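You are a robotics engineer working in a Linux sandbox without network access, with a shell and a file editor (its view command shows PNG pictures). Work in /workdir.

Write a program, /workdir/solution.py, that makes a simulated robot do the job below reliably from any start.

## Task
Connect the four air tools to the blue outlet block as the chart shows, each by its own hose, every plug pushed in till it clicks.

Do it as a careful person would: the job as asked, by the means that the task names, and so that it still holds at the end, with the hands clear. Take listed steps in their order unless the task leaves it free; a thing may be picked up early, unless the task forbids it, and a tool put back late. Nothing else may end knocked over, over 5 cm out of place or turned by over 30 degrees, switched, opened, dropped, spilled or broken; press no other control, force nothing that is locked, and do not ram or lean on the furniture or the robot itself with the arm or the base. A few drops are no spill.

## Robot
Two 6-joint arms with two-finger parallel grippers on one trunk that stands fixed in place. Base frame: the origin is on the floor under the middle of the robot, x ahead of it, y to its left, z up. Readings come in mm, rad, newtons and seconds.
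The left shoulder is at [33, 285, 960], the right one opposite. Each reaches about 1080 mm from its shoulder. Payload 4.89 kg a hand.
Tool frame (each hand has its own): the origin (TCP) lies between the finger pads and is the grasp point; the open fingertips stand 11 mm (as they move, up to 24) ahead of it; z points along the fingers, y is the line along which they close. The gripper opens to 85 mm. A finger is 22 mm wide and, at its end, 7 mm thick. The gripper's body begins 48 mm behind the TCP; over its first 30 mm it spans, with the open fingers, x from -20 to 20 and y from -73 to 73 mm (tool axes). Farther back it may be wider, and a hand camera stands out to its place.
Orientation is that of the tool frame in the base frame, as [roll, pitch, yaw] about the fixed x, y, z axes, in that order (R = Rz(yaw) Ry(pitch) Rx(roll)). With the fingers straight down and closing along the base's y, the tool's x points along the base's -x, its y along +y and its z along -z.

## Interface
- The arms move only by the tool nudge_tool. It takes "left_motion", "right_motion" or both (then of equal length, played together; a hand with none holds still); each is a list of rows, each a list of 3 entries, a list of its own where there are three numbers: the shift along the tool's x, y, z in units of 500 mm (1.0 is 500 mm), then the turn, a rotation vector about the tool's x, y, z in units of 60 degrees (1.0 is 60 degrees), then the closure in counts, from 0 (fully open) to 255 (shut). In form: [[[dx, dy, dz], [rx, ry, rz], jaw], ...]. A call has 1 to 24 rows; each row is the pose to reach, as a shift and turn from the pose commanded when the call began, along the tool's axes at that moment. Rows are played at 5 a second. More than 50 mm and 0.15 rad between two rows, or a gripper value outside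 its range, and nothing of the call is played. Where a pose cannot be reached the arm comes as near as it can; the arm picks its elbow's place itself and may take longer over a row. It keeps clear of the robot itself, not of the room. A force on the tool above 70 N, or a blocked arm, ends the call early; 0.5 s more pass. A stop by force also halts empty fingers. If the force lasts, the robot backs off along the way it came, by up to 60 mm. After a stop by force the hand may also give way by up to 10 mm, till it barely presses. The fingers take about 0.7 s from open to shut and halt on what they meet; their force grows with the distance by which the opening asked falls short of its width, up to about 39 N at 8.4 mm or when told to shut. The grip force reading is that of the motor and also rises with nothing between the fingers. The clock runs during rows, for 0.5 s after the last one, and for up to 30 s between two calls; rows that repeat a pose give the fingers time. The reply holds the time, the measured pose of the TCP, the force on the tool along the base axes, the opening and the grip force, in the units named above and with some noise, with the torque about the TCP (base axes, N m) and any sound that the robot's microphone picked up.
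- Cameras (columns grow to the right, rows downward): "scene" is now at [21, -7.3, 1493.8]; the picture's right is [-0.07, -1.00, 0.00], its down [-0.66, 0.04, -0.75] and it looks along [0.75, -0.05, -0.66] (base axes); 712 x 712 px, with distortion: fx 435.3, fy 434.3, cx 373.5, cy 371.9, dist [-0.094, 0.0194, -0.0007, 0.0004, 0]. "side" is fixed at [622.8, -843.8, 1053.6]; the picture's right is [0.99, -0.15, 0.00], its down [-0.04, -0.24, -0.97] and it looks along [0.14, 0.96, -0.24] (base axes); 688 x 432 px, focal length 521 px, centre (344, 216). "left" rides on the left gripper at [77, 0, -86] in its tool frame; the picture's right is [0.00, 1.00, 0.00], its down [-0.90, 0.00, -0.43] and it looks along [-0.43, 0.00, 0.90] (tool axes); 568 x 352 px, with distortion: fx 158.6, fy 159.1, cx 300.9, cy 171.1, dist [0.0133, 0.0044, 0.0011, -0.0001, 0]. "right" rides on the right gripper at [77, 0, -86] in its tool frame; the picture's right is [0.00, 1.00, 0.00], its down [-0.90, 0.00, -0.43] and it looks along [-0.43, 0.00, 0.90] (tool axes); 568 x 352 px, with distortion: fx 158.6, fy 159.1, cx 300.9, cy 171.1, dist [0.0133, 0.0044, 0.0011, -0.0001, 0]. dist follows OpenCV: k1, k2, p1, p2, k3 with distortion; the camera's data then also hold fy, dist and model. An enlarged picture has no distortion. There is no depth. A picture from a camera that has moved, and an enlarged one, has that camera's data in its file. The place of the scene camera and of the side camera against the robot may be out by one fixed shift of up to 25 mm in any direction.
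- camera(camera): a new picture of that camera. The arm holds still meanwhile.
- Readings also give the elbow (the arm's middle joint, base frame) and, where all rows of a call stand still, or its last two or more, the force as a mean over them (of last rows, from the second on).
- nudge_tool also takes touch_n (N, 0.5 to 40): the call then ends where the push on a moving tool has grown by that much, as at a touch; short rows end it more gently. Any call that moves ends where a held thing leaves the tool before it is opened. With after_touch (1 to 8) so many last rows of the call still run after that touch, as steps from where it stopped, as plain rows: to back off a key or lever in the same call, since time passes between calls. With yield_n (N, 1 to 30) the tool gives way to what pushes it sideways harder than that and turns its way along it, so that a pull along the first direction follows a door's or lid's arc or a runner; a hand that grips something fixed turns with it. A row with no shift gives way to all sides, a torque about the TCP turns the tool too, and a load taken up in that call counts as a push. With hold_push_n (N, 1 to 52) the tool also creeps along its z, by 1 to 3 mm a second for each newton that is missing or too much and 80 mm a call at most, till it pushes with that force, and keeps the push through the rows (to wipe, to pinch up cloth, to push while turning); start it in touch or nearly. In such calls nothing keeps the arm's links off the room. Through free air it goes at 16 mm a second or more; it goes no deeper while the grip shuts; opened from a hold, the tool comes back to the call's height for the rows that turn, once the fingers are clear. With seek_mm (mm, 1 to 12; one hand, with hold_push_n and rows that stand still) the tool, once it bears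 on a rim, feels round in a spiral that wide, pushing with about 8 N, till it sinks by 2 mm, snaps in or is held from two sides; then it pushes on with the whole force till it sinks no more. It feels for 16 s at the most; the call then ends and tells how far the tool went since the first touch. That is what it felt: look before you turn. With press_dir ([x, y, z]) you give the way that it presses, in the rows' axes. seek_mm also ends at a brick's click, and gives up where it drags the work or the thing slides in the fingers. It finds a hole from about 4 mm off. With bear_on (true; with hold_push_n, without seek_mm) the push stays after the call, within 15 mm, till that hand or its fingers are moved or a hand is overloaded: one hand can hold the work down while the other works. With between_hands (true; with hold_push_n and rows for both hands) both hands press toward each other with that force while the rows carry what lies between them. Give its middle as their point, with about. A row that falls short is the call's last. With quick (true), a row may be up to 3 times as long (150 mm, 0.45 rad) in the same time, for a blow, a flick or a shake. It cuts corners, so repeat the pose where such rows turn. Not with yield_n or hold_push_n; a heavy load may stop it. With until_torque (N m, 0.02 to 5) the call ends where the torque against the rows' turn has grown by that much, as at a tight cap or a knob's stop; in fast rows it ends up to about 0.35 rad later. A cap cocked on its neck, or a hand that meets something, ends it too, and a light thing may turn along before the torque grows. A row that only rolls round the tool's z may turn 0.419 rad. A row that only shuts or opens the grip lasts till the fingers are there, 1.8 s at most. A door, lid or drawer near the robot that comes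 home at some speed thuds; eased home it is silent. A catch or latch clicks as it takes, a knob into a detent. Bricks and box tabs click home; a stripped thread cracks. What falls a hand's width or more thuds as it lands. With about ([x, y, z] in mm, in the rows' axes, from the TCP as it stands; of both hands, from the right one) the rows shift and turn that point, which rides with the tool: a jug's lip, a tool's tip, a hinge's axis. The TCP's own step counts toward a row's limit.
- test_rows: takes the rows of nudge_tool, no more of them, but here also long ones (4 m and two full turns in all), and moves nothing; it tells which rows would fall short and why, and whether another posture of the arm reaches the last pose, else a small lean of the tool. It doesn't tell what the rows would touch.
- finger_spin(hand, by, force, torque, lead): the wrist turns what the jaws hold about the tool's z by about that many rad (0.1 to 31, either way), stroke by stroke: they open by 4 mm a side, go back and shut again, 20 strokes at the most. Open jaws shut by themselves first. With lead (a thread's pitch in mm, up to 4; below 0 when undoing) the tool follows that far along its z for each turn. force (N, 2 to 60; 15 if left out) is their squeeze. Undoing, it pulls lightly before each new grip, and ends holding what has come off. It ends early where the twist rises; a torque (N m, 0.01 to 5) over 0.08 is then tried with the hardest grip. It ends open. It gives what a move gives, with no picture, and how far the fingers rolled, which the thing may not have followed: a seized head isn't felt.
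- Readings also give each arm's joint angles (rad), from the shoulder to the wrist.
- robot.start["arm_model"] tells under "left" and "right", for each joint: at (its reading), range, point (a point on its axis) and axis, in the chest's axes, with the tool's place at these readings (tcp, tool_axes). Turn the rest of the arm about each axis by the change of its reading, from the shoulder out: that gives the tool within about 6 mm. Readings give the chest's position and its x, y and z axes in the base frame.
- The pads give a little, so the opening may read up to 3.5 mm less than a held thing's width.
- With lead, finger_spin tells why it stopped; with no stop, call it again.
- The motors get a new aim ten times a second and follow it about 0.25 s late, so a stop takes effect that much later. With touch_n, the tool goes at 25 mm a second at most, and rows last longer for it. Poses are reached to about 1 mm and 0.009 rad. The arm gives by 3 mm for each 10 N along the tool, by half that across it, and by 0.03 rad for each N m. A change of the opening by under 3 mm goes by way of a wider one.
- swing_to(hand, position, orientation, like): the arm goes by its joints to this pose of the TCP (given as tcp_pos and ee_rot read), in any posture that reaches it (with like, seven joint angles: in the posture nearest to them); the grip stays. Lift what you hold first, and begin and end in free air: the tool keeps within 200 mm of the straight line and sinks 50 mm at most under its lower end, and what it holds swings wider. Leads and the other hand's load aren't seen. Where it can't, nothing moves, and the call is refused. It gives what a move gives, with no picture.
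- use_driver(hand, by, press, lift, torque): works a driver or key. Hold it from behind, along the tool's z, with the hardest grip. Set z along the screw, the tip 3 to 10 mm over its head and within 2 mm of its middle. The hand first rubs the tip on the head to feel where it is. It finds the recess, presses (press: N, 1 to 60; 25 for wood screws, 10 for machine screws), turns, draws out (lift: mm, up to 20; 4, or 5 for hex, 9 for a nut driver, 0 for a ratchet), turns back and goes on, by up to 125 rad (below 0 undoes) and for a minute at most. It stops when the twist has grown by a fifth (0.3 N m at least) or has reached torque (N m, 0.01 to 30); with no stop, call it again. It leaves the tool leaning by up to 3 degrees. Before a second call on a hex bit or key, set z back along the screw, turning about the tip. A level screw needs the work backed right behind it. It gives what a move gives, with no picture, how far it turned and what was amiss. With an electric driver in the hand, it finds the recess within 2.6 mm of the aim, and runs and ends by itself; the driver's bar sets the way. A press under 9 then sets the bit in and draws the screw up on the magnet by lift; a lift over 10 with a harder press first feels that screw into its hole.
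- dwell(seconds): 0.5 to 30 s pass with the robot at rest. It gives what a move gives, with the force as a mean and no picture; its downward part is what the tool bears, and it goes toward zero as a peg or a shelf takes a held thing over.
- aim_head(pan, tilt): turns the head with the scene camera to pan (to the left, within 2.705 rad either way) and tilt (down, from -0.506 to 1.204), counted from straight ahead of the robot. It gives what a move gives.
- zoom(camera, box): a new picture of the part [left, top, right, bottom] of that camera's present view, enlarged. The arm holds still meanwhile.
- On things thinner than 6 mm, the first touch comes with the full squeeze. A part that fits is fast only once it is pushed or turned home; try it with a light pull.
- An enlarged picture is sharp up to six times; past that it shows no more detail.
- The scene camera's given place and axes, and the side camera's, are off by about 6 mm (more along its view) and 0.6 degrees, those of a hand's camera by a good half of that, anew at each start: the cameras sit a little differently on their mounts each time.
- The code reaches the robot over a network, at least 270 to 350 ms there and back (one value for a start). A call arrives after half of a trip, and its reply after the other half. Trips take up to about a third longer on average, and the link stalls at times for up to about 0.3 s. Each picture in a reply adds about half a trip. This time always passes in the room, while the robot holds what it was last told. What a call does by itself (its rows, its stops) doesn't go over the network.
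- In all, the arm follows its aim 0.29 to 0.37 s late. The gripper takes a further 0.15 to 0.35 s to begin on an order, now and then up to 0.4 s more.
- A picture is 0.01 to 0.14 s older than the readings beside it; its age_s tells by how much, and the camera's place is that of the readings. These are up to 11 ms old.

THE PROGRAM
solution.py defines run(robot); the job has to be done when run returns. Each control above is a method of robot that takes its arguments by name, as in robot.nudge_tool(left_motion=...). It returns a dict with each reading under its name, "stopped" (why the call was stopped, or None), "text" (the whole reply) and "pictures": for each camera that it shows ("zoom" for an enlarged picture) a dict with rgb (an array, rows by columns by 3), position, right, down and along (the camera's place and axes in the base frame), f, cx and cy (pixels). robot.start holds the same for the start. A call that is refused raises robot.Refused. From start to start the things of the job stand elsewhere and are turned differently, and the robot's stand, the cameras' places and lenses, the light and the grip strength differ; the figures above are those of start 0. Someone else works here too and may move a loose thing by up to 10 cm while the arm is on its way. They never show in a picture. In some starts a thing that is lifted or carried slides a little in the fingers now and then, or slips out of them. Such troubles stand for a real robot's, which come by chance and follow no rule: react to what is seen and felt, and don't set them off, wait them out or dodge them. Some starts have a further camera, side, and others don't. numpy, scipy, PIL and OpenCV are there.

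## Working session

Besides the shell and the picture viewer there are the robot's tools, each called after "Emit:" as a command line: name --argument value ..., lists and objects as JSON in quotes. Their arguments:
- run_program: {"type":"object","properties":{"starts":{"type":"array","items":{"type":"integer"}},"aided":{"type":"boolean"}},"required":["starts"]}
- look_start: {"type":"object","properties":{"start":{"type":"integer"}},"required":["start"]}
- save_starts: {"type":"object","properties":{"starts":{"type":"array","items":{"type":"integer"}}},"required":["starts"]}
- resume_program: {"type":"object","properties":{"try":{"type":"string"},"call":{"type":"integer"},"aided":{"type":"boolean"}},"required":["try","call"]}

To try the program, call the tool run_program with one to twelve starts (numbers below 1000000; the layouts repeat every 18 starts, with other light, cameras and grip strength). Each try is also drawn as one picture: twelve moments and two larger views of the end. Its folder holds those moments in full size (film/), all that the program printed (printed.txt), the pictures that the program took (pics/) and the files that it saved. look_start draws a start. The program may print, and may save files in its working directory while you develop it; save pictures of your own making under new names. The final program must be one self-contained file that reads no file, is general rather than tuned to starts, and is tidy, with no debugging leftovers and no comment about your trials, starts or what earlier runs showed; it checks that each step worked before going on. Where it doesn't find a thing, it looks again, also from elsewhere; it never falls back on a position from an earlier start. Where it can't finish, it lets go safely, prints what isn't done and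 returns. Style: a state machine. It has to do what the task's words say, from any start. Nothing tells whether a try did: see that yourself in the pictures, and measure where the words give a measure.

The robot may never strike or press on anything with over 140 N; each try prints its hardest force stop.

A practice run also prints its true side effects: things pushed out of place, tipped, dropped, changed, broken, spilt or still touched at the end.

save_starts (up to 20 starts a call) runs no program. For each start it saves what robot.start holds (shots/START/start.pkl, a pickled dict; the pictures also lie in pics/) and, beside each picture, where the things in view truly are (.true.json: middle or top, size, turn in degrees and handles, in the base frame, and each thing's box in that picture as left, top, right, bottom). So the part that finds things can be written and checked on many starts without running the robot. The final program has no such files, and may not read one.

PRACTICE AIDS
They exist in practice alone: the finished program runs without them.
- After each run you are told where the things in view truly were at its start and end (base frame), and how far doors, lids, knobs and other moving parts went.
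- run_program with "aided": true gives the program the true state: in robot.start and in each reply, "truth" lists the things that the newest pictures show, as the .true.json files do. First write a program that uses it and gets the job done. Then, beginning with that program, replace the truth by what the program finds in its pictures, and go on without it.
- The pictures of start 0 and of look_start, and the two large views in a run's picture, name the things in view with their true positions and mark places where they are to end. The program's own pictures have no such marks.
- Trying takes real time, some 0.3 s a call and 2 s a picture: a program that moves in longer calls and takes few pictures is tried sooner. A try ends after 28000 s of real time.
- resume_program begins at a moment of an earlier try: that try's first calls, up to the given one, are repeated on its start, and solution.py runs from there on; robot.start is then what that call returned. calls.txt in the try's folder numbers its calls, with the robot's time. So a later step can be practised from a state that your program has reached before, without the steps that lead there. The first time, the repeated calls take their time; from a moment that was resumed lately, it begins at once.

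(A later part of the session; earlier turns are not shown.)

```bash
cd /workdir/runs; for s in 21 22 23 24 25 26; do echo == $s; grep -E "TASK|>> The.*:|NOT" 012_start$s/log.txt | cut -c1-150; done
```

```text
== 21
   TASK red 3 right tilt 0 boot [-60.3 -56.4  24. ] slide 80  
   TASK blue 4 right tilt 0 boot [-187.3  145.6   24. ]   
   TASK yellow 5 right tilt 0 boot [  14.  -329.9   24. ]   
   TASK green 6 right tilt 0 boot [ -83.1 -262.8   24. ]   
   TASK blue 7 right tilt 0 boot [-173.1 -345.4   24. ]   
   TASK yellow 1 left tilt 0 boot [-86.1 226.2  24. ]   
   TASK red 0 left tilt 0 boot [ 51.  381.3  24. ]   
   TASK green 2 left tilt 0 boot [-60.6 200.2  24. ]   
== 22
   TASK blue 4 left tilt 0 boot [-103.9  267.9   24. ]   
   TASK green 2 left tilt 0 boot [-188.   192.3   24. ] slide 39  
   TASK yellow 1 left tilt 0 boot [-151.6  182.5   24. ]   
   TASK red 0 left tilt 0 boot [ -0.2 289.3  24. ]   
   TASK red 3 right tilt 12 boot [ -49.1 -152.5   25.9]   
>> The red hose: the plug didn't go in.
   TASK red 3 right tilt 0 boot [-76.5 -66.1  24. ]   
   TASK yellow 5 right tilt 0 boot [-135.2 -222.9   24. ]   
>> The yellow hose: the plug didn't snap in.
   TASK yellow 5 right tilt 0 hose [-50.3 -74.4  59.3]  INMOUTH 
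   TASK green 6 right tilt 0 boot [ -74.3 -228.3   24. ]   
   TASK blue 7 right tilt 0 boot [-200.6 -234.8   24. ]   
== 23
   TASK blue 4 left tilt 6 boot [-178.2  219.1   25.1]   
   TASK green 2 left tilt 0 boot [-131.7  153.9   24. ] slide -39  
>> The green hose: the plug didn't snap in.
   TASK green 2 left tilt 0 hose [-51.7  75.2  58.9]  INMOUTH 
   TASK green 2 left tilt 0 boot [-30.7  75.8  59.7]  INMOUTH 
   TASK yellow 1 left tilt 0 boot [-154.2  323.8   24. ]   
>> The yellow hose: the plug has shifted in the fingers.
   TASK yellow 1 left tilt 0 boot [-77.9 240.5  24. ]   
   TASK red 0 left tilt 0 hose [-42.5 127.5  24. ]   RELOC to [-102.5  127.6   24. ]
   TASK red 0 left tilt 0 boot [-99.  176.4  24. ]   
   TASK red 3 left tilt 12 boot [ -52.1 -172.6   25.9]   
>> The red hose: the plug slipped out.
   TASK green 6 right tilt 0 boot [-166.6 -294.6   24. ]   
   TASK blue 7 right tilt 0 boot [-193.3 -317.2   24. ]   
   TASK red 3 left tilt 0 hose [-172.8   73.7   24. ]   RELOC to [-192.6  293.8   24. ]
    yellow 31 NOTWHOLE [1, None] [-13.9 161.6  44.5] y-2 q0.73 [-242.9  165.2    7. ] y-169 q0.31
    red 31 NOTWHOLE [0, None] [-13.2 225.8  44.6] y0 q0.75 [-247.9  215.4    7.1] y-163 q0.25
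    yellow 31 NOTWHOLE [1, None] [-14.2 161.5  44.4] y-2 q0.73 [-246.3  178.3    7. ] y162 q0.36
    red 60 NOTWHOLE [0, None] [-13.2 225.8  44.6] y0 q0.76 [-478.   220.6    3. ] y-180 q0.00
   TASK yellow 1 left tilt 0 hose [-48.2 161.5  61.4]  INMOUTH 
>> The yellow hose: the plug came out again.
    yellow 60 NOTWHOLE [None, None] [-81.6 128.    8.2] y-11 q0.76 [-538.1  240.6    3. ] y165 q0.00
    red 31 NOTWHOLE [0, None] [-13.2 225.9  44.6] y0 q0.75 [-246.5  217.2    7.1] y-168 q0.24
    yellow 60 NOTWHOLE [None, None] [-81.8 128.2   8.2] y-11 q0.74 [-502.6  315.4   17.1] y150 q0.00
    red 31 NOTWHOLE [0, None] [-13.4 225.8  44.6] y-0 q0.75 [-252.4  220.7    9. ] y-176 q0.31
   TASK yellow 5 left tilt 6 boot [-96.8 131.1  25.1]   
    yellow 31 NOTWHOLE [5, None] [-12.9 -74.8  45.1] y-1 q0.78 [-241.9  -20.1    8.3] y163 q0.24
    red 30 NOTWHOLE [0, None] [-12.8 225.7  44.6] y-0 q0.76 [-246.9  217.1    7.1] y-168 q0.24
    yellow 31 NOTWHOLE [5, None] [-12.8 -74.7  45. ] y-1 q0.76 [-241.3  -20.8    7.8] y167 q0.26
    red 31 NOTWHOLE [0, None] [-13.3 225.9  44.7] y-0 q0.75 [-251.8  220.5    9.8] y-175 q0.31
   TASK yellow 1 left tilt 0 hose [-211.9  -30.    35.8]   RELOC to [-91.9   9.9  35.8]
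    yellow 32 NOTWHOLE [5, None] [-13.4 -73.9  44.4] y-3 q0.78 [-235.3    0.4   14.7] y167 q0.27
    red 31 NOTWHOLE [0, None] [-13.  225.8  44.7] y0 q0.75 [-246.7  217.2    7.1] y-168 q0.24
    yellow 63 NOTWHOLE [5, None] [-13.6 -73.8  44.3] y-2 q0.77 [-205.9  160.8  177.7] y72 q0.30
    red 31 NOTWHOLE [0, None] [-13.2 226.   44.7] y-0 q0.76 [-251.8  221.4   11. ] y-177 q0.31
   TASK red 3 left tilt 0 hose [-147.3  227.5   45.1]   RELOC to [-67.3 167.4  45.1]
    yellow 32 NOTWHOLE [5, None] [-13.3 -73.9  44.3] y-2 q0.77 [-235.1    0.5   14.9] y167 q0.27
    red 34 NOTWHOLE [0, None] [-13.  225.6  44.7] y1 q0.75 [-243.6  179.9   13.7] y-171 q0.29
    yellow 63 NOTWHOLE [5, None] [-13.5 -73.9  44.4] y-3 q0.76 [-205.6  160.2  177.9] y72 q0.31
    red 60 NOTWHOLE [0, None] [-13.4 225.6  44.9] y1 q0.75 [-450.9  164.7    3. ] y-176 q0.00
   TASK yellow 1 left tilt 0 hose [-196.4   -9.7   46.2]   RELOC to [-176.5 -109.7   46.2]
    yellow 41 NOTWHOLE [5, None] [-13.6 -75.2  44.8] y-0 q0.78 [-219.5 -120.2   59.7] y-53 q0.25
    red 34 NOTWHOLE [0, None] [-13.2 225.5  44.8] y1 q0.76 [-244.1  179.2   13. ] y-171 q0.28
    yellow 49 NOTWHOLE [5, None] [-13.7 -75.1  44.8] y-0 q0.77 [-217.2 -168.8  106. ] y-98 q0.19
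    red 60 NOTWHOLE [0, None] [-13.1 225.6  44.9] y0 q0.74 [-451.1  167.7    3. ] y-176 q0.00
   TASK red 3 left tilt 0 hose [-171.4  187.9   50.1]   RELOC to [  8.7 327.7  50.1]
    yellow 31 NOTWHOLE [5, None] [-13.4 -75.2  44.6] y-0 q0.78 [-237.4  -94.9   12.8] y-156 q0.27
    red 43 NOTWHOLE [0, None] [-13.3 226.5  45.1] y-1 q0.75 [-247.4  302.7    8.1] y-160 q0.26
>> The yellow hose is NOT in couplers [1].
>> The red hose is NOT in couplers [3].
== 24
   TASK blue 4 right tilt 0 boot [-180.2  145.3   24. ]   
   TASK red 3 right tilt 0 boot [ -81.4 -139.1   24. ]   
   TASK yellow 5 right tilt 0 boot [  -3.2 -340.5   24. ]   
   TASK blue 7 right tilt 0 boot [-179.2 -265.9   24. ]   
   TASK green 2 left tilt 0 boot [-129.2  299.7   24. ]   
   TASK green 6 right tilt 0 boot [-149.  -206.3   24. ]   
   TASK red 0 left tilt 0 boot [-83.6 353.3  24. ]   
   TASK yellow 1 left tilt 0 hose [-40.4 171.   24. ]   RELOC to [-120.4  150.8   24. ]
   TASK yellow 1 left tilt 0 boot [-95.7 170.7  24. ]   
== 25
   TASK blue 4 left tilt 0 boot [-178.6  154.    24. ]   
>> The blue hose: the plug didn't snap in.
   TASK blue 4 left tilt 0 hose [-50.4 -24.3  59.6]  INMOUTH 
>> The blue hose: the plug came out again.
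   TASK blue 4 left tilt 0 boot [-81.1  -1.2  24. ]   
   TASK green 2 left tilt 0 boot [-75.6 257.7  24. ]   
   TASK red 0 left tilt 0 boot [-133.7  324.4   24. ]   
   TASK yellow 1 right tilt 0 hose [ -56.7 -126.7   24. ]   RELOC to [-176.2 -287.    24. ]
    yellow 60 NOTWHOLE [None, None] [ -68.2 -513.6    9.8] y-58 q0.80 [-321.1 -115.1    9.1] y122 q0.00
    blue 61 NOTWHOLE [4, None] [-12.6 -24.8  44.1] y-0 q0.62 [-121.8 -431.5    7. ] y-90 q0.40
    yellow 60 NOTWHOLE [None, None] [ -68.2 -513.3   10. ] y-59 q0.78 [-310.7 -108.4    7.9] y121 q0.00
    blue 61 NOTWHOLE [4, None] [-12.8 -24.7  44.3] y-0 q0.63 [-121.6 -431.8    7. ] y-89 q0.39
   TASK red 3 right tilt 0 hose [-48.9 -85.   24. ]   RELOC to [-108.8 -105.2   24. ]
   TASK yellow 1 left tilt 0 boot [-138.7  -98.2   24. ] slide 50  
>> The yellow hose: the fingers didn't close on it alone.
   TASK yellow 5 right tilt 0 boot [ -82.1 -508.8   24. ]   
   TASK blue 7 right tilt 0 boot [-116.7 -373.    24. ]   
>> The blue hose: the plug slipped out.
    green 61 NOTWHOLE [2, None] [-13.1  75.7  44.9] y-0 q0.80 [-150.2 -255.2    7. ] y-67 q0.38
    green 51 NOTWHOLE [2, None] [-13.1  75.7  44.7] y-0 q0.78 [-177.2 -181.7    7. ] y-60 q0.28
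   TASK blue 7 right tilt 0 boot [ -94.2 -333.7   24. ]   
>> The blue hose: the plug has shifted in the fingers.
   TASK red 3 left tilt 0 boot [ -78.6 -138.6   24. ]   
   TASK green 6 right tilt 0 boot [-155.8 -242.8   24. ]   
   TASK blue 7 right tilt 0 boot [ -82.6 -262.1   24. ]   
   TASK yellow 1 right tilt 0 hose [-206.5  -88.4   24. ]   RELOC to [-126.1 -208.1   24. ]
   TASK yellow 1 right tilt 0 hose [-211.3 -111.6   28.9]   RELOC to [-190.6 -331.5   28.9]
   TASK yellow 1 right tilt 0 hose [ -74.7 -284.8   24. ]   RELOC to [ -94.8 -264.9   24. ]
   TASK yellow 1 left tilt 6 boot [-102.4 -207.4   25.1] slide 39  
>> The yellow hose: the plug has shifted in the fingers.
>> The yellow hose is NOT in couplers [1].
== 26
   TASK green 2 left tilt 0 boot [-168.5  253.7   24. ]   
   TASK blue 4 left tilt 0 boot [-54. 329.  24.]   
   TASK yellow 5 right tilt 0 boot [  -0.6 -281.3   24. ]   
   TASK yellow 1 left tilt 0 hose [-43.4 222.7  24. ]   RELOC to [-83.3 242.8  24. ]
   TASK yellow 1 left tilt 0 boot [-69.4 255.9  24. ]   
   TASK red 0 right tilt 0 hose [ -41.8 -103.3   24. ]   RELOC to [-202.2 -262.9   24. ]
   TASK red 0 left tilt 0 boot [-65.7  19.3  24. ]   
   TASK blue 7 right tilt 0 boot [-143.4 -338.    24. ]   
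   TASK red 3 right tilt 0 boot [-183.6 -170.    24. ] slide -62  
    green 44 NOTWHOLE [2, None] [-12.   75.2  44.8] y1 q0.79 [-241.1  -89.2    7.6] y-132 q0.25
    green 45 NOTWHOLE [2, None] [-11.9  75.2  44.7] y0 q0.78 [-247.1  -99.4    7. ] y-128 q0.26
   TASK green 6 right tilt 0 hose [-209.4  -63.5   35.1]   RELOC to [-129.5 -143.7   35.1]
    green 37 NOTWHOLE [2, None] [-12.2  74.9  44.7] y1 q0.78 [-237.3  -54.7   12.4] y-156 q0.27
    green 38 NOTWHOLE [2, None] [-12.1  74.8  44.8] y1 q0.78 [-234.3  -66.2    7. ] y-133 q0.28
   TASK green 6 left tilt 0 hose [-213.4  -48.4   33.1]   RELOC to [-93.4 -68.7  33.1]
    green 37 NOTWHOLE [2, None] [-12.2  74.9  44.8] y1 q0.79 [-235.2  -49.5   12.6] y-165 q0.27
    green 38 NOTWHOLE [2, None] [-12.3  75.   44.7] y1 q0.77 [-234.3  -62.9    7. ] y-137 q0.29
   TASK green 6 left tilt 0 hose [-102.1   52.1   47.4]   RELOC to [-61.9 112.   47.4]
    green 41 NOTWHOLE [2, None] [-14.8  75.9  44. ] y-1 q0.79 [-234.5  -10.2   14. ] y176 q0.27
    green 42 NOTWHOLE [2, None] [-14.6  75.8  44. ] y-1 q0.77 [-235.8  -10.4   13.2] y178 q0.27
   TASK green 2 left tilt 0 boot [-28.1  75.8  61. ]  INMOUTH 
    green 41 NOTWHOLE [2, None] [-12.1  75.4  44.4] y-0 q0.78 [-239.1  -10.6    8.3] y179 q0.26
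    green 41 NOTWHOLE [2, None] [-12.2  75.5  44.3] y-0 q0.78 [-236.6  -10.4   12.2] y179 q0.27
   TASK green 6 left tilt 0 hose [-182.7  -14.5   55.4]   RELOC to [-62.8 -54.7  55.4]
    green 42 NOTWHOLE [2, None] [-12.3  74.6  44.7] y2 q0.78 [-237.9  -31.1    9.9] y-177 q0.26
    green 62 NOTWHOLE [2, None] [-12.2  74.7  44.8] y1 q0.78 [-216.2 -131.7  118.6] y-88 q0.27
   TASK green 6 left tilt 0 hose [-92.1  78.6  56.4]   RELOC to [-72.   98.6  56.4]
    green 43 NOTWHOLE [2, None] [-13.1  75.9  45. ] y-1 q0.79 [-239.9  -23.9    7.3] y-175 q0.27
    green 64 NOTWHOLE [2, None] [-13.   75.8  45. ] y-1 q0.77 [-217.6 -124.3  115.4] y-102 q0.32
   TASK green 6 left tilt 0 hose [-117.    62.    50.2]   RELOC to [-77.   81.9  50.2]
    green 44 NOTWHOLE [2, None] [-13.1  76.8  44.9] y-2 q0.79 [-239.6   -8.6    7.9] y-177 q0.26
    green 44 NOTWHOLE [2, None] [-12.7  76.5  45. ] y-3 q0.78 [-240.6   -8.2    7.3] y-178 q0.27
   TASK green 6 left tilt 0 hose [-85.   99.8  61.1]   RELOC to [ -5.  119.7  61.1]
    green 33 NOTWHOLE [None, None] [-90.6 106.4   7.4] y-10 q0.61 [-234.7   27.2   12.3] y174 q0.28
    green 57 NOTWHOLE [None, None] [-90.5 106.4   7.7] y-11 q0.55 [-227.1  155.8  141.5] y104 q0.28
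   TASK green 6 left tilt 0 hose [-176.8   19.9   50.2]   RELOC to [-196.8   -0.    50.2]
    green 11 NOTWHOLE [None, None] [-87.8  85.3   7.1] y-4 q0.71 [-114.7  129.9    8.2] y75 q0.29
>> The green hose is NOT in couplers [6].
```

```bash
cd /workdir/runs; sed -n '/TASK red 3 right tilt 12/,/TASK green 6/p' 012_start22/log.txt | grep -vE "^    (yellow|blue|red|green)" | cut -c1-220
```

```text
   TASK red 3 right tilt 12 boot [ -49.1 -152.5   25.9]   
-- approach c134 t229
   fit approach [-1.7 -0.6  0. ] dyaw -0.02 dpitch 0.00 q 0.82
-- take c136 t235
   c137 t239 r 13 {'touch_n': 8.0} [ 734.6 -192.2  765.7] e [ 1.  -1.2  1.5] F [-1.4 -1.2  6.7] gap 20.4   
   c138 t240 r 2  [ 733.7 -191.8  765.8] e [ 0.1 -0.8 -1.5] F [ 1.1 -1.7  2.5] gap 20.4   
   c139 t242 r 3  [ 733.1 -190.8  766. ] e [-0.5  0.2 -1.3] F [-1.1 -0.6  4.4] gap 15.6   
   place [-13.4   0.   20.7] grip 27.5
-- carry c139 t242
   c140 t247 r 19  [728.7 -15.2 800.3] e [-1.1  0.2 -2.2] F [ 0.4 -0.2 -0.1] gap 15.6   
-- line_up c140 t247
   fit line_up [-1.   0.6 -0. ] dyaw 0.00 dpitch 0.01 q 0.57
   c142 t249 r 3  [738.7 -16.2 801.1] e [-0.6 -0.5 -1.5] F [-0.7 -0.5 -0.1] gap 15.6   
   c143 t251 r 2  [739.9 -15.4 802.4] e [ 0.6  0.3 -0.2] F [-0.3  0.   1. ] gap 15.6   
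   place [-12.9   0.3  20.6] grip 27.4
-- push c143 t251
   c144 t252 r 4  [743.  -14.9 803.3] e [-0.7  0.7  0.5] F [-2.7 -1.1 -0.1] gap 15.6   
   c145 t254 r 3  [744.7 -14.2 802.7] e [-1.2  1.6 -0.1] F [-4.9 -1.5  0.4] gap 13.7   
   c146 t256 r 3  [745.9 -14.3 803. ] e [-2.2  1.8  0.1] F [-8.4 -0.3 -0.2] gap 13.7   
   c147 t257 r 3  [746.8 -14.4 802.2] e [-3.5  1.7 -0.7] F [-12.2  -0.8   0.3] gap 13.7   
   c148 t259 r 3  [747.8 -14.6 802.3] e [-4.7  1.7 -0.7] F [-15.1  -0.9  -0.5] gap 13.3   
   c149 t260 r 3  [749.9 -14.7 801.7] e [-4.8  1.7 -1.2] F [-16.2  -2.2  -0.1] gap 13.3   
   c150 t262 r 3  [752.  -14.9 801.9] e [-4.9  2.  -1. ] F [-17.3  -1.1  -0.7] gap 13.3   
   c151 t263 r 3  [753.5 -14.9 802.2] e [-5.6  2.3 -0.5] F [-18.1  -0.9  -0.8] gap 13.3   
   c152 t265 r 3  [755.4 -14.8 801.6] e [-5.9  2.5 -0.9] F [-18.3  -1.    0.4] gap 13.3   
   c153 t266 r 3  [757.5 -14.9 801.5] e [-6.   2.6 -1.2] F [-18.8  -0.8  -0.3] gap 13.3   
   c154 t268 r 3  [759.4 -14.9 801.3] e [-6.3  2.8 -1.3] F [-20.7  -1.3   1.1] gap 13.3   
   c155 t270 r 3  [761.3 -15.2 800.9] e [-6.6  2.7 -2. ] F [-22.1   1.1  -0.3] gap 13.3   
   c156 t271 r 3  [762.4 -15.  801.4] e [-7.7  2.6 -1.4] F [-22.2   1.4  -1.9] gap 13.3   
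   c157 t273 r 3  [765.1 -15.1 801.4] e [-7.2  2.1 -1. ] F [-21.9   0.4  -1.1] gap 13.3   
   c158 t274 r 3  [767.1 -15.1 801.3] e [-7.4  1.9 -0.8] F [-22.    1.2   0.8] gap 13.3   
>> The red hose: the plug didn't go in.
   c159 t277 r 9  [726.6 -13.4 802.1] e [ 0.3  2.3 -0.5] F [-0.1 -0.7  0.1] gap 13.3   
-- lay_down c159 t277
   c160 t281 r 13  [ 711.9 -112.   831.5] e [1.2 1.4 0.9] F [-0.5 -0.1 -0.7] gap 13.3   
   c161 t284 r 14 {'touch_n': 6.0} [ 712.1 -112.2  771.6] e [1.4 1.2 6.3] F [1.  0.7 0.7] gap 13.3 stopped in row 14 (right hand): the force on the tool change  
-- withdraw c161 t284
   c162 t287 r 10  [ 709.6 -105.9  866.9] e [-1.7  0.1  1.1] F [-0.1  0.4 -0.1] gap 21.0   
-- survey c162 t287
-- choose c168 t294
   TASK red 3 right tilt 0 boot [-76.5 -66.1  24. ]   
-- approach c168 t294
   fit approach [-0.7 -0.3  0.1] dyaw -0.01 dpitch 0.00 q 0.82
-- take c170 t299
   c171 t303 r 13 {'touch_n': 8.0} [ 707.  -108.   763.9] e [ 0.7 -2.4  1.6] F [-1.5 -1.3  5.4] gap 20.6   
   c172 t305 r 2  [ 706.2 -106.   764.2] e [-0.1 -0.4 -1.3] F [ 0.8 -0.9  2.4] gap 20.6   
   c173 t307 r 3  [ 705.7 -106.   764.3] e [-0.6 -0.4 -1.2] F [-0.8 -1.1  3.4] gap 15.5   
   place [-13.6   0.   15.8] grip 27.6
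-- carry c173 t307
   c174 t311 r 16  [731.  -15.4 799.9] e [-2.6 -0.  -1. ] F [ 0.3  0.  -0.2] gap 15.5   
-- line_up c174 t311
   fit line_up [-0.4  0.2  0. ] dyaw -0.01 dpitch 0.00 q 0.58
   c176 t313 r 3  [745.  -15.9 800.4] e [ 2.2 -0.5 -0.5] F [-0.5  0.  -0.6] gap 15.5   
   c177 t314 r 2  [744.  -15.5 800.5] e [ 1.2 -0.1 -0.4] F [ 0.   0.1 -0.3] gap 15.5   
   c178 t316 r 2  [742.2 -15.4 801. ] e [-0.6  0.   0.1] F [-0.5  1.2  0.2] gap 15.5   
   place [-13.4   0.1  15.7] grip 28.1
-- push c178 t316
   c179 t317 r 4  [747.6 -15.8 800.9] e [-0.8 -0.7 -0.1] F [-0.9  0.5 -0.1] gap 15.5   
   c180 t319 r 3  [747.9 -15.3 801.1] e [-2.7 -0.3  0.1] F [-2.9  2.   0.7] gap 15.5   
   c181 t320 r 3  [749.4 -15.2 801.3] e [-3.4 -0.7  0.1] F [-6.7  0.1  1. ] gap 15.5   
   c182 t322 r 3  [750.7 -15.2 801. ] e [-4.3 -0.7 -0.5] F [-10.1  -0.2   0.9] gap 15.5   
   c183 t324 r 3  [751.5 -15.  801.5] e [-5.7 -0.5 -0.3] F [-12.9  -0.1  -0.4] gap 15.5   
   c184 t325 r 3  [752.6 -14.9 800.9] e [-6.8 -0.3 -0.8] F [-16.1  -0.7   0.3] gap 15.5   
   c185 t327 r 3  [756.3 -14.8 801. ] e [-5.3 -0.1 -0.9] F [-13.4  -2.3   0.4] gap 15.5  snap 
   c186 t328 r 3  [756.5 -14.9 801.1] e [-7.3  0.4 -0.9] F [-17.3  -0.9  -0.3] gap 15.5   
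-- try_pull c186 t328
   c187 t330 r 5  [756.4 -15.1 801. ] e [-3.   0.2 -1. ] F [-4.6  2.5 -1.4] gap 15.5   
   c188 t332 r 4  [756.3 -15.2 801.1] e [-0.4  0.1 -0.9] F [ 3.1  3.2 -2.9] gap 15.5   
>> The red hose has clicked into coupler 3.
-- withdraw c188 t332
   c189 t336 r 9  [755.7 -16.8 866.6] e [-1.  -1.5  0.8] F [-0.3  0.5  0. ] gap 23.2   
-- survey c189 t336
-- choose c195 t342
   TASK yellow 5 right tilt 0 boot [-135.2 -222.9   24. ]   
-- approach c195 t342
   fit approach [-1.2 -0.5  0. ] dyaw -0.03 dpitch 0.00 q 0.82
-- take c197 t348
   c198 t352 r 13 {'touch_n': 8.0} [ 645.8 -260.8  764. ] e [-2.1  1.1  1.7] F [-0.6  1.9  6.4] gap 20.8   
   c199 t353 r 2  [ 648.1 -261.9  764.1] e [ 0.2 -0.  -1.8] F [-0.8  0.2  3.3] gap 20.8   
   c200 t355 r 3  [ 648.2 -261.9  764.2] e [ 0.3 -0.  -1.7] F [-0.8  0.   2.9] gap 15.5   
   place [-13.4  -0.   15.7] grip 24.9
-- carry c200 t355
   c201 t360 r 20  [ 733.3 -115.7  798.4] e [-0.5 -0.8 -2.4] F [ 0.2  0.1 -0.6] gap 15.5   
-- line_up c201 t360
   fit line_up [0.1 0.1 0. ] dyaw -0.01 dpitch 0.00 q 0.57
   c203 t362 r 3  [ 744.1 -115.4  800.9] e [ 1.3 -0.4  0.1] F [0.5 0.3 0.1] gap 15.5   
   c204 t363 r 2  [ 743.3 -114.3  800.6] e [ 0.5  0.7 -0.2] F [0.  0.5 0.2] gap 15.5   
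   place [-13.5   0.1  15.7] grip 25.1
-- push c204 t363
   c205 t365 r 4  [ 746.6 -114.4  799.8] e [-0.7  0.5 -1.2] F [-2.4 -0.7  0.4] gap 15.5   
   c206 t367 r 3  [ 746.8 -114.3  799.8] e [-2.7  0.8 -1.4] F [-6.6 -1.9  1.5] gap 15.5   
   c207 t368 r 3  [ 747.1 -114.4  800. ] e [-4.6  1.2 -1.7] F [-13.5  -0.1   1.9] gap 15.5   
   c208 t384 r 3 {'hold_push_n': 10.0, 'seek_mm': 6.0, 'press_dir': [-1.0, -1.0018566520822599e-16, 6.123233995736766e-17]} [ 755.  -114.7  797.7] e [ 3.3  0.9 -4. ] F [-8.1 -0.7 -0. ] gap 13.7 stopped in row 3 (right ha
   c209 t386 r 3  [ 755.1 -114.6  797.9] e [-2.1  0.3  0.1] F [-5.   0.1 -0.8] gap 13.7   
   c210 t387 r 3  [ 755.2 -114.7  797.9] e [-4.2  0.2  0.1] F [-12.2   0.1   1.2] gap 13.7   
   c211 t389 r 3  [ 756.2 -114.6  797. ] e [-5.4  0.3 -1.2] F [-16.2  -0.5   0.1] gap 13.7   
   c212 t390 r 3  [ 758.  -114.7  796.3] e [-5.8  0.3 -2.1] F [-16.2   0.2  -0.2] gap 13.7   
   c213 t392 r 3  [ 760.3 -114.9  796. ] e [-5.7  0.1 -2.5] F [-16.6  -1.   -0.5] gap 13.7   
   c214 t393 r 3  [ 761.8 -114.7  796.2] e [-6.4  0.6 -2.3] F [-16.5   0.3  -2.1] gap 13.7   
   c215 t395 r 3  [ 763.9 -115.   796.2] e [-6.5  0.3 -2. ] F [-16.7   0.2  -2. ] gap 13.7   
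   c216 t397 r 3  [ 765.9 -114.8  796.1] e [-6.7  0.4 -1.7] F [-16.8  -1.2  -0.4] gap 13.7   
   c217 t398 r 3  [ 768.2 -114.8  796.2] e [-6.6  0.8 -1.7] F [-16.6   0.   -1.1] gap 13.7   
   c218 t400 r 3  [ 771.2 -114.9  796.3] e [-5.8  0.7 -1.4] F [-16.4  -0.1  -1. ] gap 13.7   
   c219 t402 r 6  [ 771.2 -114.9  796.1] e [-1.2  0.7 -1.6] F [-4.3  2.6 -1.5] gap 13.7   
>> The yellow hose: the plug didn't snap in.
-- withdraw c219 t402
   c220 t406 r 9  [ 770.9 -115.7  866.2] e [-1.  -0.1  0.4] F [ 0.2 -0.4  0.1] gap 21.6   
-- survey c220 t406
-- choose c226 t412
   TASK yellow 5 right tilt 0 hose [-50.3 -74.4  59.3]  INMOUTH 
-- approach c226 t412
-- take c228 t416
   c229 t420 r 12 {'touch_n': 8.0} [ 734.8 -112.5  798.9] e [1.8 2.  1.2] F [ 0.4  0.2 -0.1] gap 20.8   
   c230 t422 r 2  [ 733.8 -114.1  799.3] e [0.8 0.4 0.4] F [-0.2  1.   0.4] gap 20.8   
   c231 t424 r 3  [ 733.8 -114.2  799.3] e [0.8 0.3 0.4] F [-0.1 -0.5  0.2] gap 4.0   
   place [-33.2  -0.   15.4] grip 28.3
-- push c231 t424
   c232 t425 r 3  [ 734.3 -114.2  799.3] e [-0.7  0.7  0.3] F [-4.8 -0.5  0.8] gap 4.0   
   c233 t427 r 3  [ 734.5 -114.9  798.9] e [-2.7  0.4 -0.3] F [-10.2   0.6   0.8] gap 4.0   
   c234 t428 r 3  [ 734.7 -114.7  797.5] e [-4.7  0.6 -1.9] F [-16.6  -0.5   0.4] gap 4.0   
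   c235 t430 r 3  [ 735.2 -115.4  796.4] e [-6.4  0.3 -3.1] F [-20.6   0.5   0.2] gap 4.0   
   c236 t431 r 3  [ 735.7 -115.5  795.2] e [-8.1  0.3 -4.3] F [-26.3  -0.    0.1] gap 4.0   
   c237 t433 r 3  [ 736.3 -115.5  794.5] e [-9.7  0.5 -5.1] F [-29.2  -0.6   0.1] gap 4.0   
   c238 t434 r 3  [ 736.9 -115.5  793.7] e [-11.3   0.9  -5.9] F [-34.3  -0.2   0.2] gap 4.0   
-- try_pull c238 t434
   c239 t437 r 9  [ 736.2 -115.6  798.8] e [-2.7  0.8 -0.8] F [-9.9 -0.8  0. ] gap 4.0   
   c240 t439 r 4  [ 736.1 -116.6  798.8] e [-0.8 -0.2 -0.8] F [-3.5  0.4  0.2] gap 4.0   
   c241 t441 r 4  [ 735.6 -117.5  799.2] e [ 0.9 -1.1 -0.4] F [-0.3  1.5  0.6] gap 4.0   
   c242 t442 r 3  [ 734.8 -117.6  799.2] e [ 1.3 -1.2 -0.4] F [2.2 0.8 0.4] gap 4.0   
>> The yellow hose has clicked into coupler 5.
-- withdraw c242 t442
   c243 t446 r 9  [ 734.7 -117.6  864.7] e [ 1.2 -1.2 -1.1] F [-0.3 -0.4 -0.6] gap 21.3   
-- survey c243 t446
-- choose c249 t452
   TASK green 6 right tilt 0 boot [ -74.3 -228.3   24. ]   
```

```bash
cd /workdir/runs; sed -n '/TASK blue 4/,/TASK green 6/p' 012_start21/log.txt | grep -vE "^    (yellow|blue|red|green)" | cut -c1-220
```

```text
   TASK blue 4 right tilt 0 boot [-187.3  145.6   24. ]   
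-- approach c54 t85
   fit approach [-2.1  0.1  0. ] dyaw 0.03 dpitch 0.00 q 0.80
-- take c56 t91
   c57 t95 r 13 {'touch_n': 8.0} [598.8  53.2 764.1] e [ 3.1 -0.5  2.7] F [0.  0.  1.4] gap 19.8 stopped in row 13 (right hand): the force on the tool change  
   c58 t96 r 2  [594.5  52.4 765.3] e [-1.2 -1.3  0.5] F [-0.7  0.9 -0.5] gap 19.8   
   c59 t98 r 3  [594.5  52.4 765.3] e [-1.2 -1.3  0.5] F [-0.  -0.1  0.1] gap 15.9   
   place [-14.9  -0.   17.6] grip 35.9
-- carry c59 t98
   c60 t103 r 21  [ 729.1 -114.6  801.7] e [-2.2  0.5 -0.1] F [ 0.3  0.3 -0.6] gap 15.7   
-- line_up c60 t103
   fit line_up [-1.6 -0.4  0. ] dyaw 0.01 dpitch 0.00 q 0.57
   c62 t106 r 4  [ 742.2 -117.3  802.5] e [ 1.1 -2.4  0.7] F [ 0.8 -0.6  0.2] gap 15.7   
   c63 t107 r 2  [ 741.7 -113.8  801.6] e [ 0.6  1.1 -0.2] F [ 0.5  0.4 -0.4] gap 15.7   
   c64 t108 r 2  [ 740.5 -114.   802.5] e [-0.6  0.9  0.7] F [ 0.3 -0.1 -0.2] gap 15.7   
   place [-14.1  -0.2  17.6] grip 35.3
-- push c64 t108
   c65 t110 r 4  [ 745.7 -114.6  802.3] e [-1.1  0.4  0.4] F [-1.3 -1.7  0.1] gap 15.7   
   c66 t112 r 3  [ 747.8 -114.5  802.5] e [-1.2  1.   0.4] F [-4.8 -1.6  1. ] gap 15.7   
   c67 t113 r 3  [ 749.  -114.7  802.5] e [-2.2  1.3  0. ] F [-8.4 -1.9  2.2] gap 15.7   
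   c68 t115 r 3  [ 749.8 -114.8  802.5] e [-3.6  1.8 -0.7] F [-11.7   0.   -0.5] gap 15.7   
   c69 t116 r 3  [ 752.8 -114.9  802.8] e [-2.8  1.8 -0.4] F [-12.7  -0.1   0.4] gap 15.7   
   c70 t118 r 3  [ 754.6 -115.2  802.9] e [-3.2  1.6 -0.5] F [-12.2   0.6  -1.3] gap 15.7  snap 
   c71 t119 r 3  [ 754.9 -115.2  802.9] e [-5.1  1.6 -0.3] F [-16.9  -0.6   1.4] gap 15.7   
-- try_pull c71 t119
   c72 t121 r 5  [ 754.8 -115.3  802.8] e [-0.9  1.4 -0.4] F [-5.   0.9 -1.4] gap 15.7   
   c73 t123 r 4  [ 754.6 -115.4  802.8] e [ 1.8  1.3 -0.4] F [ 3.   2.4 -2.7] gap 15.7   
>> The blue hose has clicked into coupler 4.
-- withdraw c73 t123
   c74 t126 r 9  [ 752.4 -116.2  864.2] e [-0.4  0.5 -0.7] F [-0.5 -0.4 -0.6] gap 23.1   
-- survey c74 t126
-- choose c80 t133
   TASK yellow 5 right tilt 0 boot [  14.  -329.9   24. ]   
-- approach c80 t133
   fit approach [-0.4  0.4  0.1] dyaw -0.04 dpitch 0.00 q 0.82
-- take c82 t139
   c83 t143 r 12 {'touch_n': 8.0} [ 796.2 -416.7  764.3] e [-0.2  2.9  2.9] F [0.  1.8 2.3] gap 19.9   
   c84 t144 r 2  [ 796.3 -418.8  763.9] e [-0.1  0.8 -1.1] F [0.2 2.4 4.3] gap 20.4   
   c85 t146 r 3  [ 796.5 -419.7  764.2] e [ 0.1 -0.1 -0.8] F [-0.7  1.8  4.6] gap 15.6   
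   place [-13.3  -0.   16.6] grip 35.8
-- carry c85 t146
   c86 t152 r 24  [ 733.1 -165.8  800.1] e [ 0.3 -0.5 -0.7] F [-0.3  0.1 -0.5] gap 15.6   
   c87 t153 r 1  [ 733.1 -165.8  800.3] e [ 0.3 -0.5 -0.5] F [ 0.2  0.2 -0.1] gap 15.6   
-- line_up c87 t153
   fit line_up [-1.8 -0.3  0. ] dyaw 0.01 dpitch 0.00 q 0.58
   c89 t155 r 3  [ 741.4 -166.2  799.8] e [-1.3 -1.  -1. ] F [-0.1 -0.4  0.3] gap 15.6   
   c90 t156 r 2  [ 743.6 -165.   799.9] e [ 0.9  0.2 -0.9] F [ 0.4 -0.7  0. ] gap 15.6   
   c91 t158 r 2  [ 742.4 -165.3  801.1] e [-0.3 -0.1  0.3] F [-0.2 -0.4 -0.5] gap 15.6   
   place [-12.4  -0.1  16.5] grip 36.0
-- push c91 t158
   c92 t160 r 4  [ 747.5 -165.   801.1] e [-0.4  0.3  0.4] F [-1.8  0.4  0.2] gap 15.6   
   c93 t161 r 3  [ 749.1 -165.1  801.1] e [-1.   0.2  0.3] F [-4.4 -0.3  0.5] gap 15.6   
   c94 t163 r 3  [ 750.1 -165.1  801.2] e [-2.2  0.3  0.3] F [-7.1 -0.2  1.4] gap 15.6   
   c95 t164 r 3  [ 751.1 -165.   801.4] e [-3.4  0.6  0.1] F [-10.9  -2.    1. ] gap 15.6   
   c96 t166 r 3  [ 752.4 -164.8  800.7] e [-4.3  1.3 -0.9] F [-15.8  -1.    2. ] gap 15.6   
   c97 t167 r 3  [ 755.3 -165.1  800.8] e [-3.6  1.4 -1.3] F [-12.7   1.5  -1.3] gap 15.6  snap 
   c98 t169 r 3  [ 756.1 -164.9  801. ] e [-5.   1.3 -0.8] F [-16.4  -1.2   2.7] gap 15.6   
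   c99 t170 r 3  [ 756.5 -164.8  801. ] e [-6.8  1.7 -1.5] F [-20.8  -1.6   2.1] gap 15.6   
-- try_pull c99 t170
   c100 t172 r 6  [ 756.3 -165.1  801.1] e [-1.6  1.4 -1.4] F [-2.4  2.  -3.6] gap 15.6   
   c101 t174 r 4  [ 756.1 -165.2  801.2] e [ 0.3  1.3 -1.3] F [ 6.2  3.  -3.4] gap 15.6   
>> The yellow hose has clicked into coupler 5.
-- withdraw c101 t174
   c102 t178 r 9  [ 754.9 -165.6  865.5] e [-0.9  0.9  0.6] F [ 0.7 -0.3 -0.2] gap 23.2   
-- survey c102 t178
-- choose c108 t184
   TASK green 6 right tilt 0 boot [ -83.1 -262.8   24. ]   
```

```bash
cd /workdir/runs; grep "seek_mm" 012_*/log.txt | cut -c1-700; sed -n '/TASK green 2 left tilt 0 boot .-131/,/TASK red 0 left tilt 0 hose/p' 012_start23/log.txt | grep -vE "^    (yellow|blue|red)" | cut -c1-200
```

```text
012_start22/log.txt:   c208 t384 r 3 {'hold_push_n': 10.0, 'seek_mm': 6.0, 'press_dir': [-1.0, -1.0018566520822599e-16, 6.123233995736766e-17]} [ 755.  -114.7  797.7] e [ 3.3  0.9 -4. ] F [-8.1 -0.7 -0. ] gap 13.7 stopped in row 3 (right hand): it sank and bears again, or i  time_s: 384.1 left_tcp_pos: [559.7, 461.8, 1086.3] left_ee_rot: [-3.14, -0.003, 3.138] left_force: [0.1, -0.2, 0.5] left_mean force: [0.09, 0.02, 0.04] left_wrist_torque: [0.0, 0.02, 0.0] left_finger_gap: 85.0 left_gripper_force: 0.0 left_joint angles: [-0.354, -0.009, 0.0, 1.724, 1.712, 1.571, -0.3
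012_start26/log.txt:   c130 t241 l 3 {'hold_push_n': 10.0, 'seek_mm': 6.0, 'press_dir': [-0.9999999999999999, 2.3396035806236966e-16, 6.123233995736765e-17]} [754.2 220.1 803.6] e [3.2 0.8 2.1] F [-8.   0.6  0. ] gap 13.4   time_s: 240.8 left_tcp_pos: [754.2, 220.1, 803.6] left_ee_rot: [-3.107, 0.0, -3.131] left_force: [-10.4, 6.9, 0.9] left_mean force: [-7.99, 0.55, 0.02] left_wrist_torque: [0.14, 0.18, 0.22] left_finger_gap: 13.4 left_gripper_force: 41.4 left_joint angles: [0.082, 0.747, 0.0, 1.442, 2.19, 1.538, 0.09
   TASK green 2 left tilt 0 boot [-131.7  153.9   24. ] slide -39  
-- approach c50 t74
   fit approach [-0.9 -0.6  0. ] dyaw 0.02 dpitch 0.00 q 0.81
-- take c52 t80
   c53 t82 l 3  [749.  174.4 819.3] e [ 1.5 -0.5  0.2] F [ 0.3 -0.2 -0.5] gap 14.3   
   c54 t86 l 13 {'touch_n': 8.0} [747.1 175.5 764.5] e [-0.4  0.6  2.9] F [-0.5 -0.3  1.4] gap 14.3 stopped in row 13 (left hand): the force on the tool changed  
   c55 t89 l 12 {'touch_n': 10.0} [750.2 212.5 765.3] e [-0.8 -0.2 -0.5] F [-0.4  0.4 -0.5] gap 23.6   
   c56 t91 l 2  [750.  213.2 764.7] e [-1.   0.5 -0.4] F [-0.9 -0.7  0.2] gap 23.6   
   c57 t93 l 3  [750.4 213.2 765. ] e [-0.6  0.5 -0.1] F [0.  0.1 0.1] gap 15.7   
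   place [-13.   -0.   17.3] grip 44.1
-- carry c57 t93
   c58 t98 l 22  [832.2 135.2 800.9] e [-0.9  0.1 -0.8] F [ 0.1  0.2 -0.3] gap 15.7   
-- line_up c58 t98
   fit line_up [-4.3  0.9 -0.1] dyaw 0.00 dpitch 0.01 q 0.59
   c60 t100 l 4  [844.1 133.9 802.1] e [-0.2 -0.8  0.4] F [1.1 0.7 0.4] gap 15.7   
   place [-10.8   0.5  17.3] grip 44.4
-- push c60 t100
   c61 t102 l 4  [849.3 134.5 802.2] e [-0.2 -0.3  0.3] F [-1.6  1.7 -0.3] gap 16.1   
   c62 t104 l 3  [850.4 134.5 802.4] e [-1.3 -0.7  0.5] F [-4.2  0.8  0.3] gap 16.1   
   c63 t105 l 3  [852.2 134.7 802.3] e [-1.7 -0.6  0.2] F [-7.5  1.   1. ] gap 14.4   
   c64 t107 l 3  [853.  134.3 801.5] e [-3.1 -1.2 -0.9] F [-13.8   1.1   1.2] gap 14.4   
   c65 t108 l 3  [853.4 134.3 801.5] e [-4.9 -1.4 -1.3] F [-17.1   1.7   0.3] gap 14.0   
   c66 t110 l 3  [854.2 134.6 801.1] e [-6.3 -1.5 -1.9] F [-21.3   0.2  -0.6] gap 14.0   
   c67 t111 l 3  [854.7 134.7 801. ] e [-8.  -1.4 -1.9] F [-25.2  -0.1  -1.1] gap 14.0   
   c68 t113 l 3  [856.  134.9 800. ] e [-8.9 -1.1 -2.7] F [-27.9  -0.1  -0.5] gap 13.3   
   c69 t114 l 3  [857.7 134.6 799.5] e [-9.4 -1.3 -3.1] F [-30.3   2.3  -0.3] gap 13.3   
   c70 t117 l 8  [857.3 134.9 799.6] e [-1. -1. -3.] F [-1.3 -2.3 -4.8] gap 13.3   
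>> The green hose: the plug didn't snap in.
-- withdraw c70 t117
   c71 t120 l 9  [859.1 135.8 864.8] e [ 0.8 -0.1 -0.3] F [-0.1 -0.5  0.2] gap 21.5   
-- survey c71 t120
    green 62  [2, None] [-17.7  75.2  41.9] y1 q0.76 [-166.  -322.4    7. ] y-89 q0.73
-- choose c77 t127
   TASK green 2 left tilt 0 hose [-51.7  75.2  58.9]  INMOUTH 
-- approach c77 t127
-- take c79 t132
   c80 t136 l 13 {'touch_n': 8.0} [829.1 134.4 796.3] e [-1.2 -0.8 -0.2] F [-0.7 -0.7 -0.3] gap 20.9   
   c81 t137 l 2  [830.7 135.4 796.6] e [0.4 0.2 0.3] F [ 0.6 -0.9  0. ] gap 20.9   
   c82 t140 l 3  [830.6 135.1 796.7] e [ 0.3 -0.1  0.4] F [ 0.2 -0.7  0.5] gap 4.0   
   place [-33.7   0.   14.1] grip 43.9
-- push c82 t140
   c83 t141 l 3  [831.7 135.1 796.5] e [-0.6  0.1  0. ] F [-2.6 -0.3  0.7] gap 4.0   
   c84 t143 l 3  [832.9 135.1 795.7] e [-1.6  0.1 -1. ] F [-5.6 -0.2  0. ] gap 4.0   
   c85 t144 l 3  [833.3 135.1 795.4] e [-3.4  0.2 -1.4] F [-10.    0.1  -0.2] gap 4.0   
   c86 t146 l 3  [833.7 134.8 793.9] e [-5.2 -0.2 -3. ] F [-15.7   0.4   0.1] gap 4.0   
   c87 t147 l 3  [834.4 135.  793.5] e [-6.7 -0.1 -3.5] F [-18.8  -0.2   0.2] gap 4.0   
   c88 t149 l 3  [834.9 134.8 792.3] e [-8.4 -0.3 -4.8] F [-24.3  -0.6   0.1] gap 4.0   
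   c89 t150 l 3  [835.2 134.3 791.7] e [-10.3  -0.7  -5.5] F [-30.2   0.3   0.1] gap 4.0   
-- try_pull c89 t150
   c90 t153 l 8  [834.2 135.6 794.8] e [-2.9  0.6 -2.4] F [-10.3  -0.    0.1] gap 4.0   
   c91 t155 l 4  [833.2 135.5 796.3] e [-1.5  0.5 -0.9] F [-5.  -0.1 -0.1] gap 3.7   
   c92 t157 l 4  [832.1 135.4 797.2] e [0.4 0.4 0. ] F [-1.9 -0.5  0.2] gap 3.7   
   c93 t158 l 4  [831.  135.5 797.6] e [1.4 0.5 0.4] F [ 0.9 -0.2 -0.1] gap 3.7   
   c94 t160 l 3  [830.5 135.4 797.8] e [2.1 0.4 0.6] F [2.8 0.  0.6] gap 3.7   
>> The green hose has clicked into coupler 2.
-- withdraw c94 t160
   c95 t163 l 9  [829.1 135.4 864.1] e [ 0.7  0.4 -1. ] F [-0.6  0.4 -0.5] gap 20.5   
-- survey c95 t163
    green 62  [2, None] [-17.2  75.8  42.7] y-0 q0.78 [-166.2 -318.8    7. ] y-89 q0.73
-- choose c101 t169
   TASK green 2 left tilt 0 boot [-30.7  75.8  59.7]  INMOUTH 
-- approach c101 t169
   fit approach [-0.9 -0.3  0. ] dyaw -0.01 dpitch 0.00 q 0.82
-- take c103 t174
   c104 t178 l 13 {'touch_n': 8.0} [852.8 135.8 795.7] e [ 1.4  0.1 -1.6] F [0.  0.5 0.7] gap 20.7   
   c105 t180 l 2  [852.  135.6 795.7] e [ 0.6 -0.1 -0.2] F [-0.3  0.3 -0.3] gap 20.7   
   c106 t182 l 3  [851.9 135.2 795.6] e [ 0.5 -0.5 -0.3] F [ 0.4 -1.5 -0.1] gap 13.7   
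   place [-13.    0.   12.1] grip 43.6
-- push c106 t182
   c107 t184 l 3  [852.1 135.  795.9] e [-1.3 -0.2  0. ] F [-5.6 -0.9  0.2] gap 13.6   
   c108 t185 l 3  [852.2 134.8 796. ] e [-3.4 -0.1  0.1] F [-12.7   0.4   0.6] gap 13.6   
   c109 t187 l 3  [852.6 134.9 795.8] e [-5.2  0.1 -0.3] F [-18.4   1.1   2.6] gap 13.6   
   c110 t188 l 3  [854.5 134.8 796.1] e [-5.5 -0.2 -0.6] F [-17.3  -1.    1.5] gap 13.6   
   c111 t190 l 3  [856.2 134.9 796.1] e [-6.   0.3 -1. ] F [-18.9   0.1   1.3] gap 13.6  snap 
-- try_pull c111 t190
   c112 t192 l 6  [856.2 134.9 796. ] e [-1.   0.3 -1.1] F [-5.1 -0.4 -3.2] gap 13.6   
   c113 t194 l 5  [856.  134.9 796.1] e [ 1.8  0.3 -1. ] F [ 4.3 -1.2 -4.7] gap 13.6   
>> The green hose has clicked into coupler 2.
-- withdraw c113 t194
   c114 t198 l 9  [856.8 135.9 865.4] e [2.6 1.3 0.3] F [-0.2 -0.4 -0.7] gap 21.1   
-- survey c114 t198
    green 62  [2, None] [-13.4  75.7  43.4] y-0 q0.79 [-166.7 -318.7    7. ] y-90 q0.72
-- choose c120 t204
   TASK yellow 1 left tilt 0 boot [-154.2  323.8   24. ]   
-- approach c120 t204
   fit approach [-0.9 -0.1  0.1] dyaw 0.03 dpitch 0.00 q 0.81
-- take c122 t210
   c123 t214 l 13 {'touch_n': 8.0} [728.9 382.3 764. ] e [ 0.6 -0.6  2.4] F [-2.1  0.3  4.5] gap 20.9   
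   c124 t216 l 2  [728.  383.1 764.2] e [-0.3  0.2 -1.3] F [ 0.7 -0.9  2.5] gap 20.9   
   c125 t218 l 3  [727.9 383.2 764.3] e [-0.4  0.3 -1.2] F [-0.1 -0.3  3.2] gap 15.8   
   place [-13.1  -0.   16.5] grip 44.1
-- carry c125 t218
   c126 t224 l 23  [832.6 220.3 799. ] e [-0.3 -0.  -1.9] F [ 0.3 -0.  -0.2] gap 14.0   
-- line_up c126 t224
   fit line_up [-6.4  0.7 -0.1] dyaw 0.01 dpitch 0.01 q 0.66
>> The yellow hose: the plug has shifted in the fingers.
   c128 t225 l 1  [828.3 220.2 799.1] e [-0.6 -0.1 -1.8] F [0.  0.3 0.3] gap 14.0   
   place [-13.1  -0.   16.5] grip 43.6
-- lay_down c128 t225
   c129 t229 l 15  [813.8 276.8 826.4] e [-0.5 -0.2 -2.5] F [-1.5  0.1 -0.7] gap 14.0   
   c130 t233 l 14 {'touch_n': 6.0} [813.5 277.  772.5] e [-0.8 -0.   8.9] F [-0.4  0.4  0.3] gap 14.0 stopped in row 14 (left hand): the force on the tool changed  
-- withdraw c130 t233
   c131 t236 l 10  [814.  276.9 865.1] e [ 0.5 -0.2 -0. ] F [ 0.6 -0.6  0.1] gap 21.7   
-- survey c131 t236
    green 62  [2, None] [-13.7  75.7  43.3] y0 q0.79 [-166.5 -318.6    7. ] y-89 q0.74
-- choose c137 t243
   TASK yellow 1 left tilt 0 boot [-77.9 240.5  24. ]   
-- approach c137 t243
   fit approach [-0.9 -0.7  0.1] dyaw -0.00 dpitch 0.00 q 0.82
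-- take c139 t248
   c140 t252 l 12 {'touch_n': 8.0} [804.  299.9 764.1] e [0.  0.6 2.5] F [-0.8 -0.2  0.5] gap 20.7   
   c141 t253 l 2  [804.  298.9 764.1] e [ 0.  -0.4 -0.1] F [ 0.   0.1 -0.5] gap 20.7   
   c142 t255 l 3  [804.  298.9 764.2] e [ 0.  -0.4 -0. ] F [-0.1  0.1  0.5] gap 15.3   
   place [-13.8   0.   16.4] grip 43.7
-- carry c142 t255
   c143 t260 l 16  [831.7 219.8 799.8] e [-0.5 -0.5 -1. ] F [ 0.1 -0.2 -0.7] gap 15.3   
-- line_up c143 t260
   fit line_up [-1.5  0.8  0. ] dyaw 0.00 dpitch 0.00 q 0.56
   c145 t262 l 3  [842.5 220.3 800.1] e [ 0.5  0.4 -0.7] F [-0.2 -0.2  0.3] gap 15.3   
   place [-13.1   0.4  16.4] grip 43.9
-- push c145 t262
   c146 t263 l 4  [847.  219.6 801.1] e [ 0.6 -0.3  0.1] F [-0.1  0.4  0.3] gap 15.3   
   c147 t265 l 3  [848.2 219.5 801.2] e [-0.4 -0.6 -0.1] F [-3.8  0.6  0.1] gap 15.3   
   c148 t266 l 3  [849.5 219.8 801.3] e [-1.3 -0.5 -0.2] F [-6.8  0.5  0.9] gap 15.3   
   c149 t268 l 3  [851.  219.6 801.4] e [-2.  -0.8 -0.5] F [-10.8   0.7   1.5] gap 15.3   
   c150 t270 l 3  [851.9 220.  801.6] e [-3.3 -0.7 -0.8] F [-14.1   0.8   0.2] gap 15.3   
   c151 t271 l 3  [853.8 219.7 801.7] e [-3.6 -1.2 -1. ] F [-12.6   0.6   0.3] gap 15.3   
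   c152 t273 l 3  [855.8 219.7 801.8] e [-3.8 -1.4 -1.1] F [-12.2   0.8  -0.6] gap 15.3  snap 
   c153 t274 l 3  [856.3 219.8 801.9] e [-5.5 -1.6 -1.1] F [-17.6  -0.8   1.6] gap 15.3   
-- try_pull c153 t274
   c154 t276 l 5  [856.1 219.9 801.7] e [-1.2 -1.5 -1.3] F [-4.1 -2.  -2.7] gap 15.3   
   c155 t278 l 4  [855.9 219.9 801.6] e [ 1.1 -1.5 -1.4] F [ 4.2 -3.1 -4.6] gap 15.3   
>> The yellow hose has clicked into coupler 1.
-- withdraw c155 t278
   c156 t281 l 9  [853.6 220.8 864. ] e [-1.2 -0.6 -1.1] F [ 0.4 -0.3 -0.9] gap 23.0   
-- survey c156 t281
    green 62  [2, None] [-13.4  75.6  43.5] y0 q0.80 [-166.6 -318.8    7. ] y-90 q0.73
-- choose c162 t288
   TASK red 0 left tilt 0 hose [-42.5 127.5  24. ]   RELOC to [-102.5  127.6   24. ]
```

```bash
cd /workdir; grep -n "ahead\|deepest" old/src_009/5*.py old/src_009/7*.py | head -20; for s in 21 22 23 24 25 26; do grep -h "place" runs/012_start$s/log.txt | head -2; done
```

```text
old/src_009/55_plan.py:7:    """A place of the TCP.  The hand faces along yaw, its camera behind, its tips tilted ahead."""
old/src_009/55_plan.py:43:    def deepest(cls, hand, tilt, radius):
old/src_009/55_plan.py:145:            hold = Hold.deepest(hand, tilt, PLUG_RADIUS)
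old/src_009/55_plan.py:173:                hold = Hold.deepest(hand, 0.0, HOSE_RADIUS)
old/src_009/55_plan.py:181:        ahead, left = np.meshgrid(np.arange(-170, -59, 10.0), np.arange(-340, 341, 10.0))
old/src_009/55_plan.py:182:        places = row.point(ahead, left, PLUG_RADIUS if lead == 0 else HOSE_RADIUS + 4).reshape(-1, 3)
old/src_009/55_plan.py:209:        ahead = max(self.row.local(grip.tcp)[0] + 55, 0.0) * self.row.axes[0]
old/src_009/55_plan.py:211:        return [lifted, lifted.shifted(-ahead).at_height(z)]
old/src_009/55_plan.py:241:        for ahead, left, _ in row.local(hose.line[[0, -1]]):
old/src_009/55_plan.py:242:            cost -= (25 + max(-150 - ahead, 0)) * (abs(left) < 250)
old/src_009/70_job.py:116:            ahead, left, height = np.add(place, change)
old/src_009/70_job.py:117:            body.move({hand: [body.camera_pose(hand, row.point(ahead, side * left, height), row.yaw, math.radians(tilt))]
   place [-14.1   0.   16.7] grip 35.7
   place [-12.9  -0.1  16.6] grip 35.7
   place [-13.6   0.   16.1] grip 27.6
   place [-13.5   0.3  16.1] grip 28.3
   place [-13.4  -0.   19. ] grip 40.0
   place [-11.9   0.3  18.9] grip 39.8
   place [-14.4  -0.   16.5] grip 27.9
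   place [-14.4  -0.3  16.5] grip 22.2
   place [-13.1  -0.   16.4] grip 20.6
   place [-12.9   0.7  16.4] grip 18.1
   place [-13.4  -0.   15.5] grip 38.3
   place [-12.6  -0.1  15.5] grip 38.6
```

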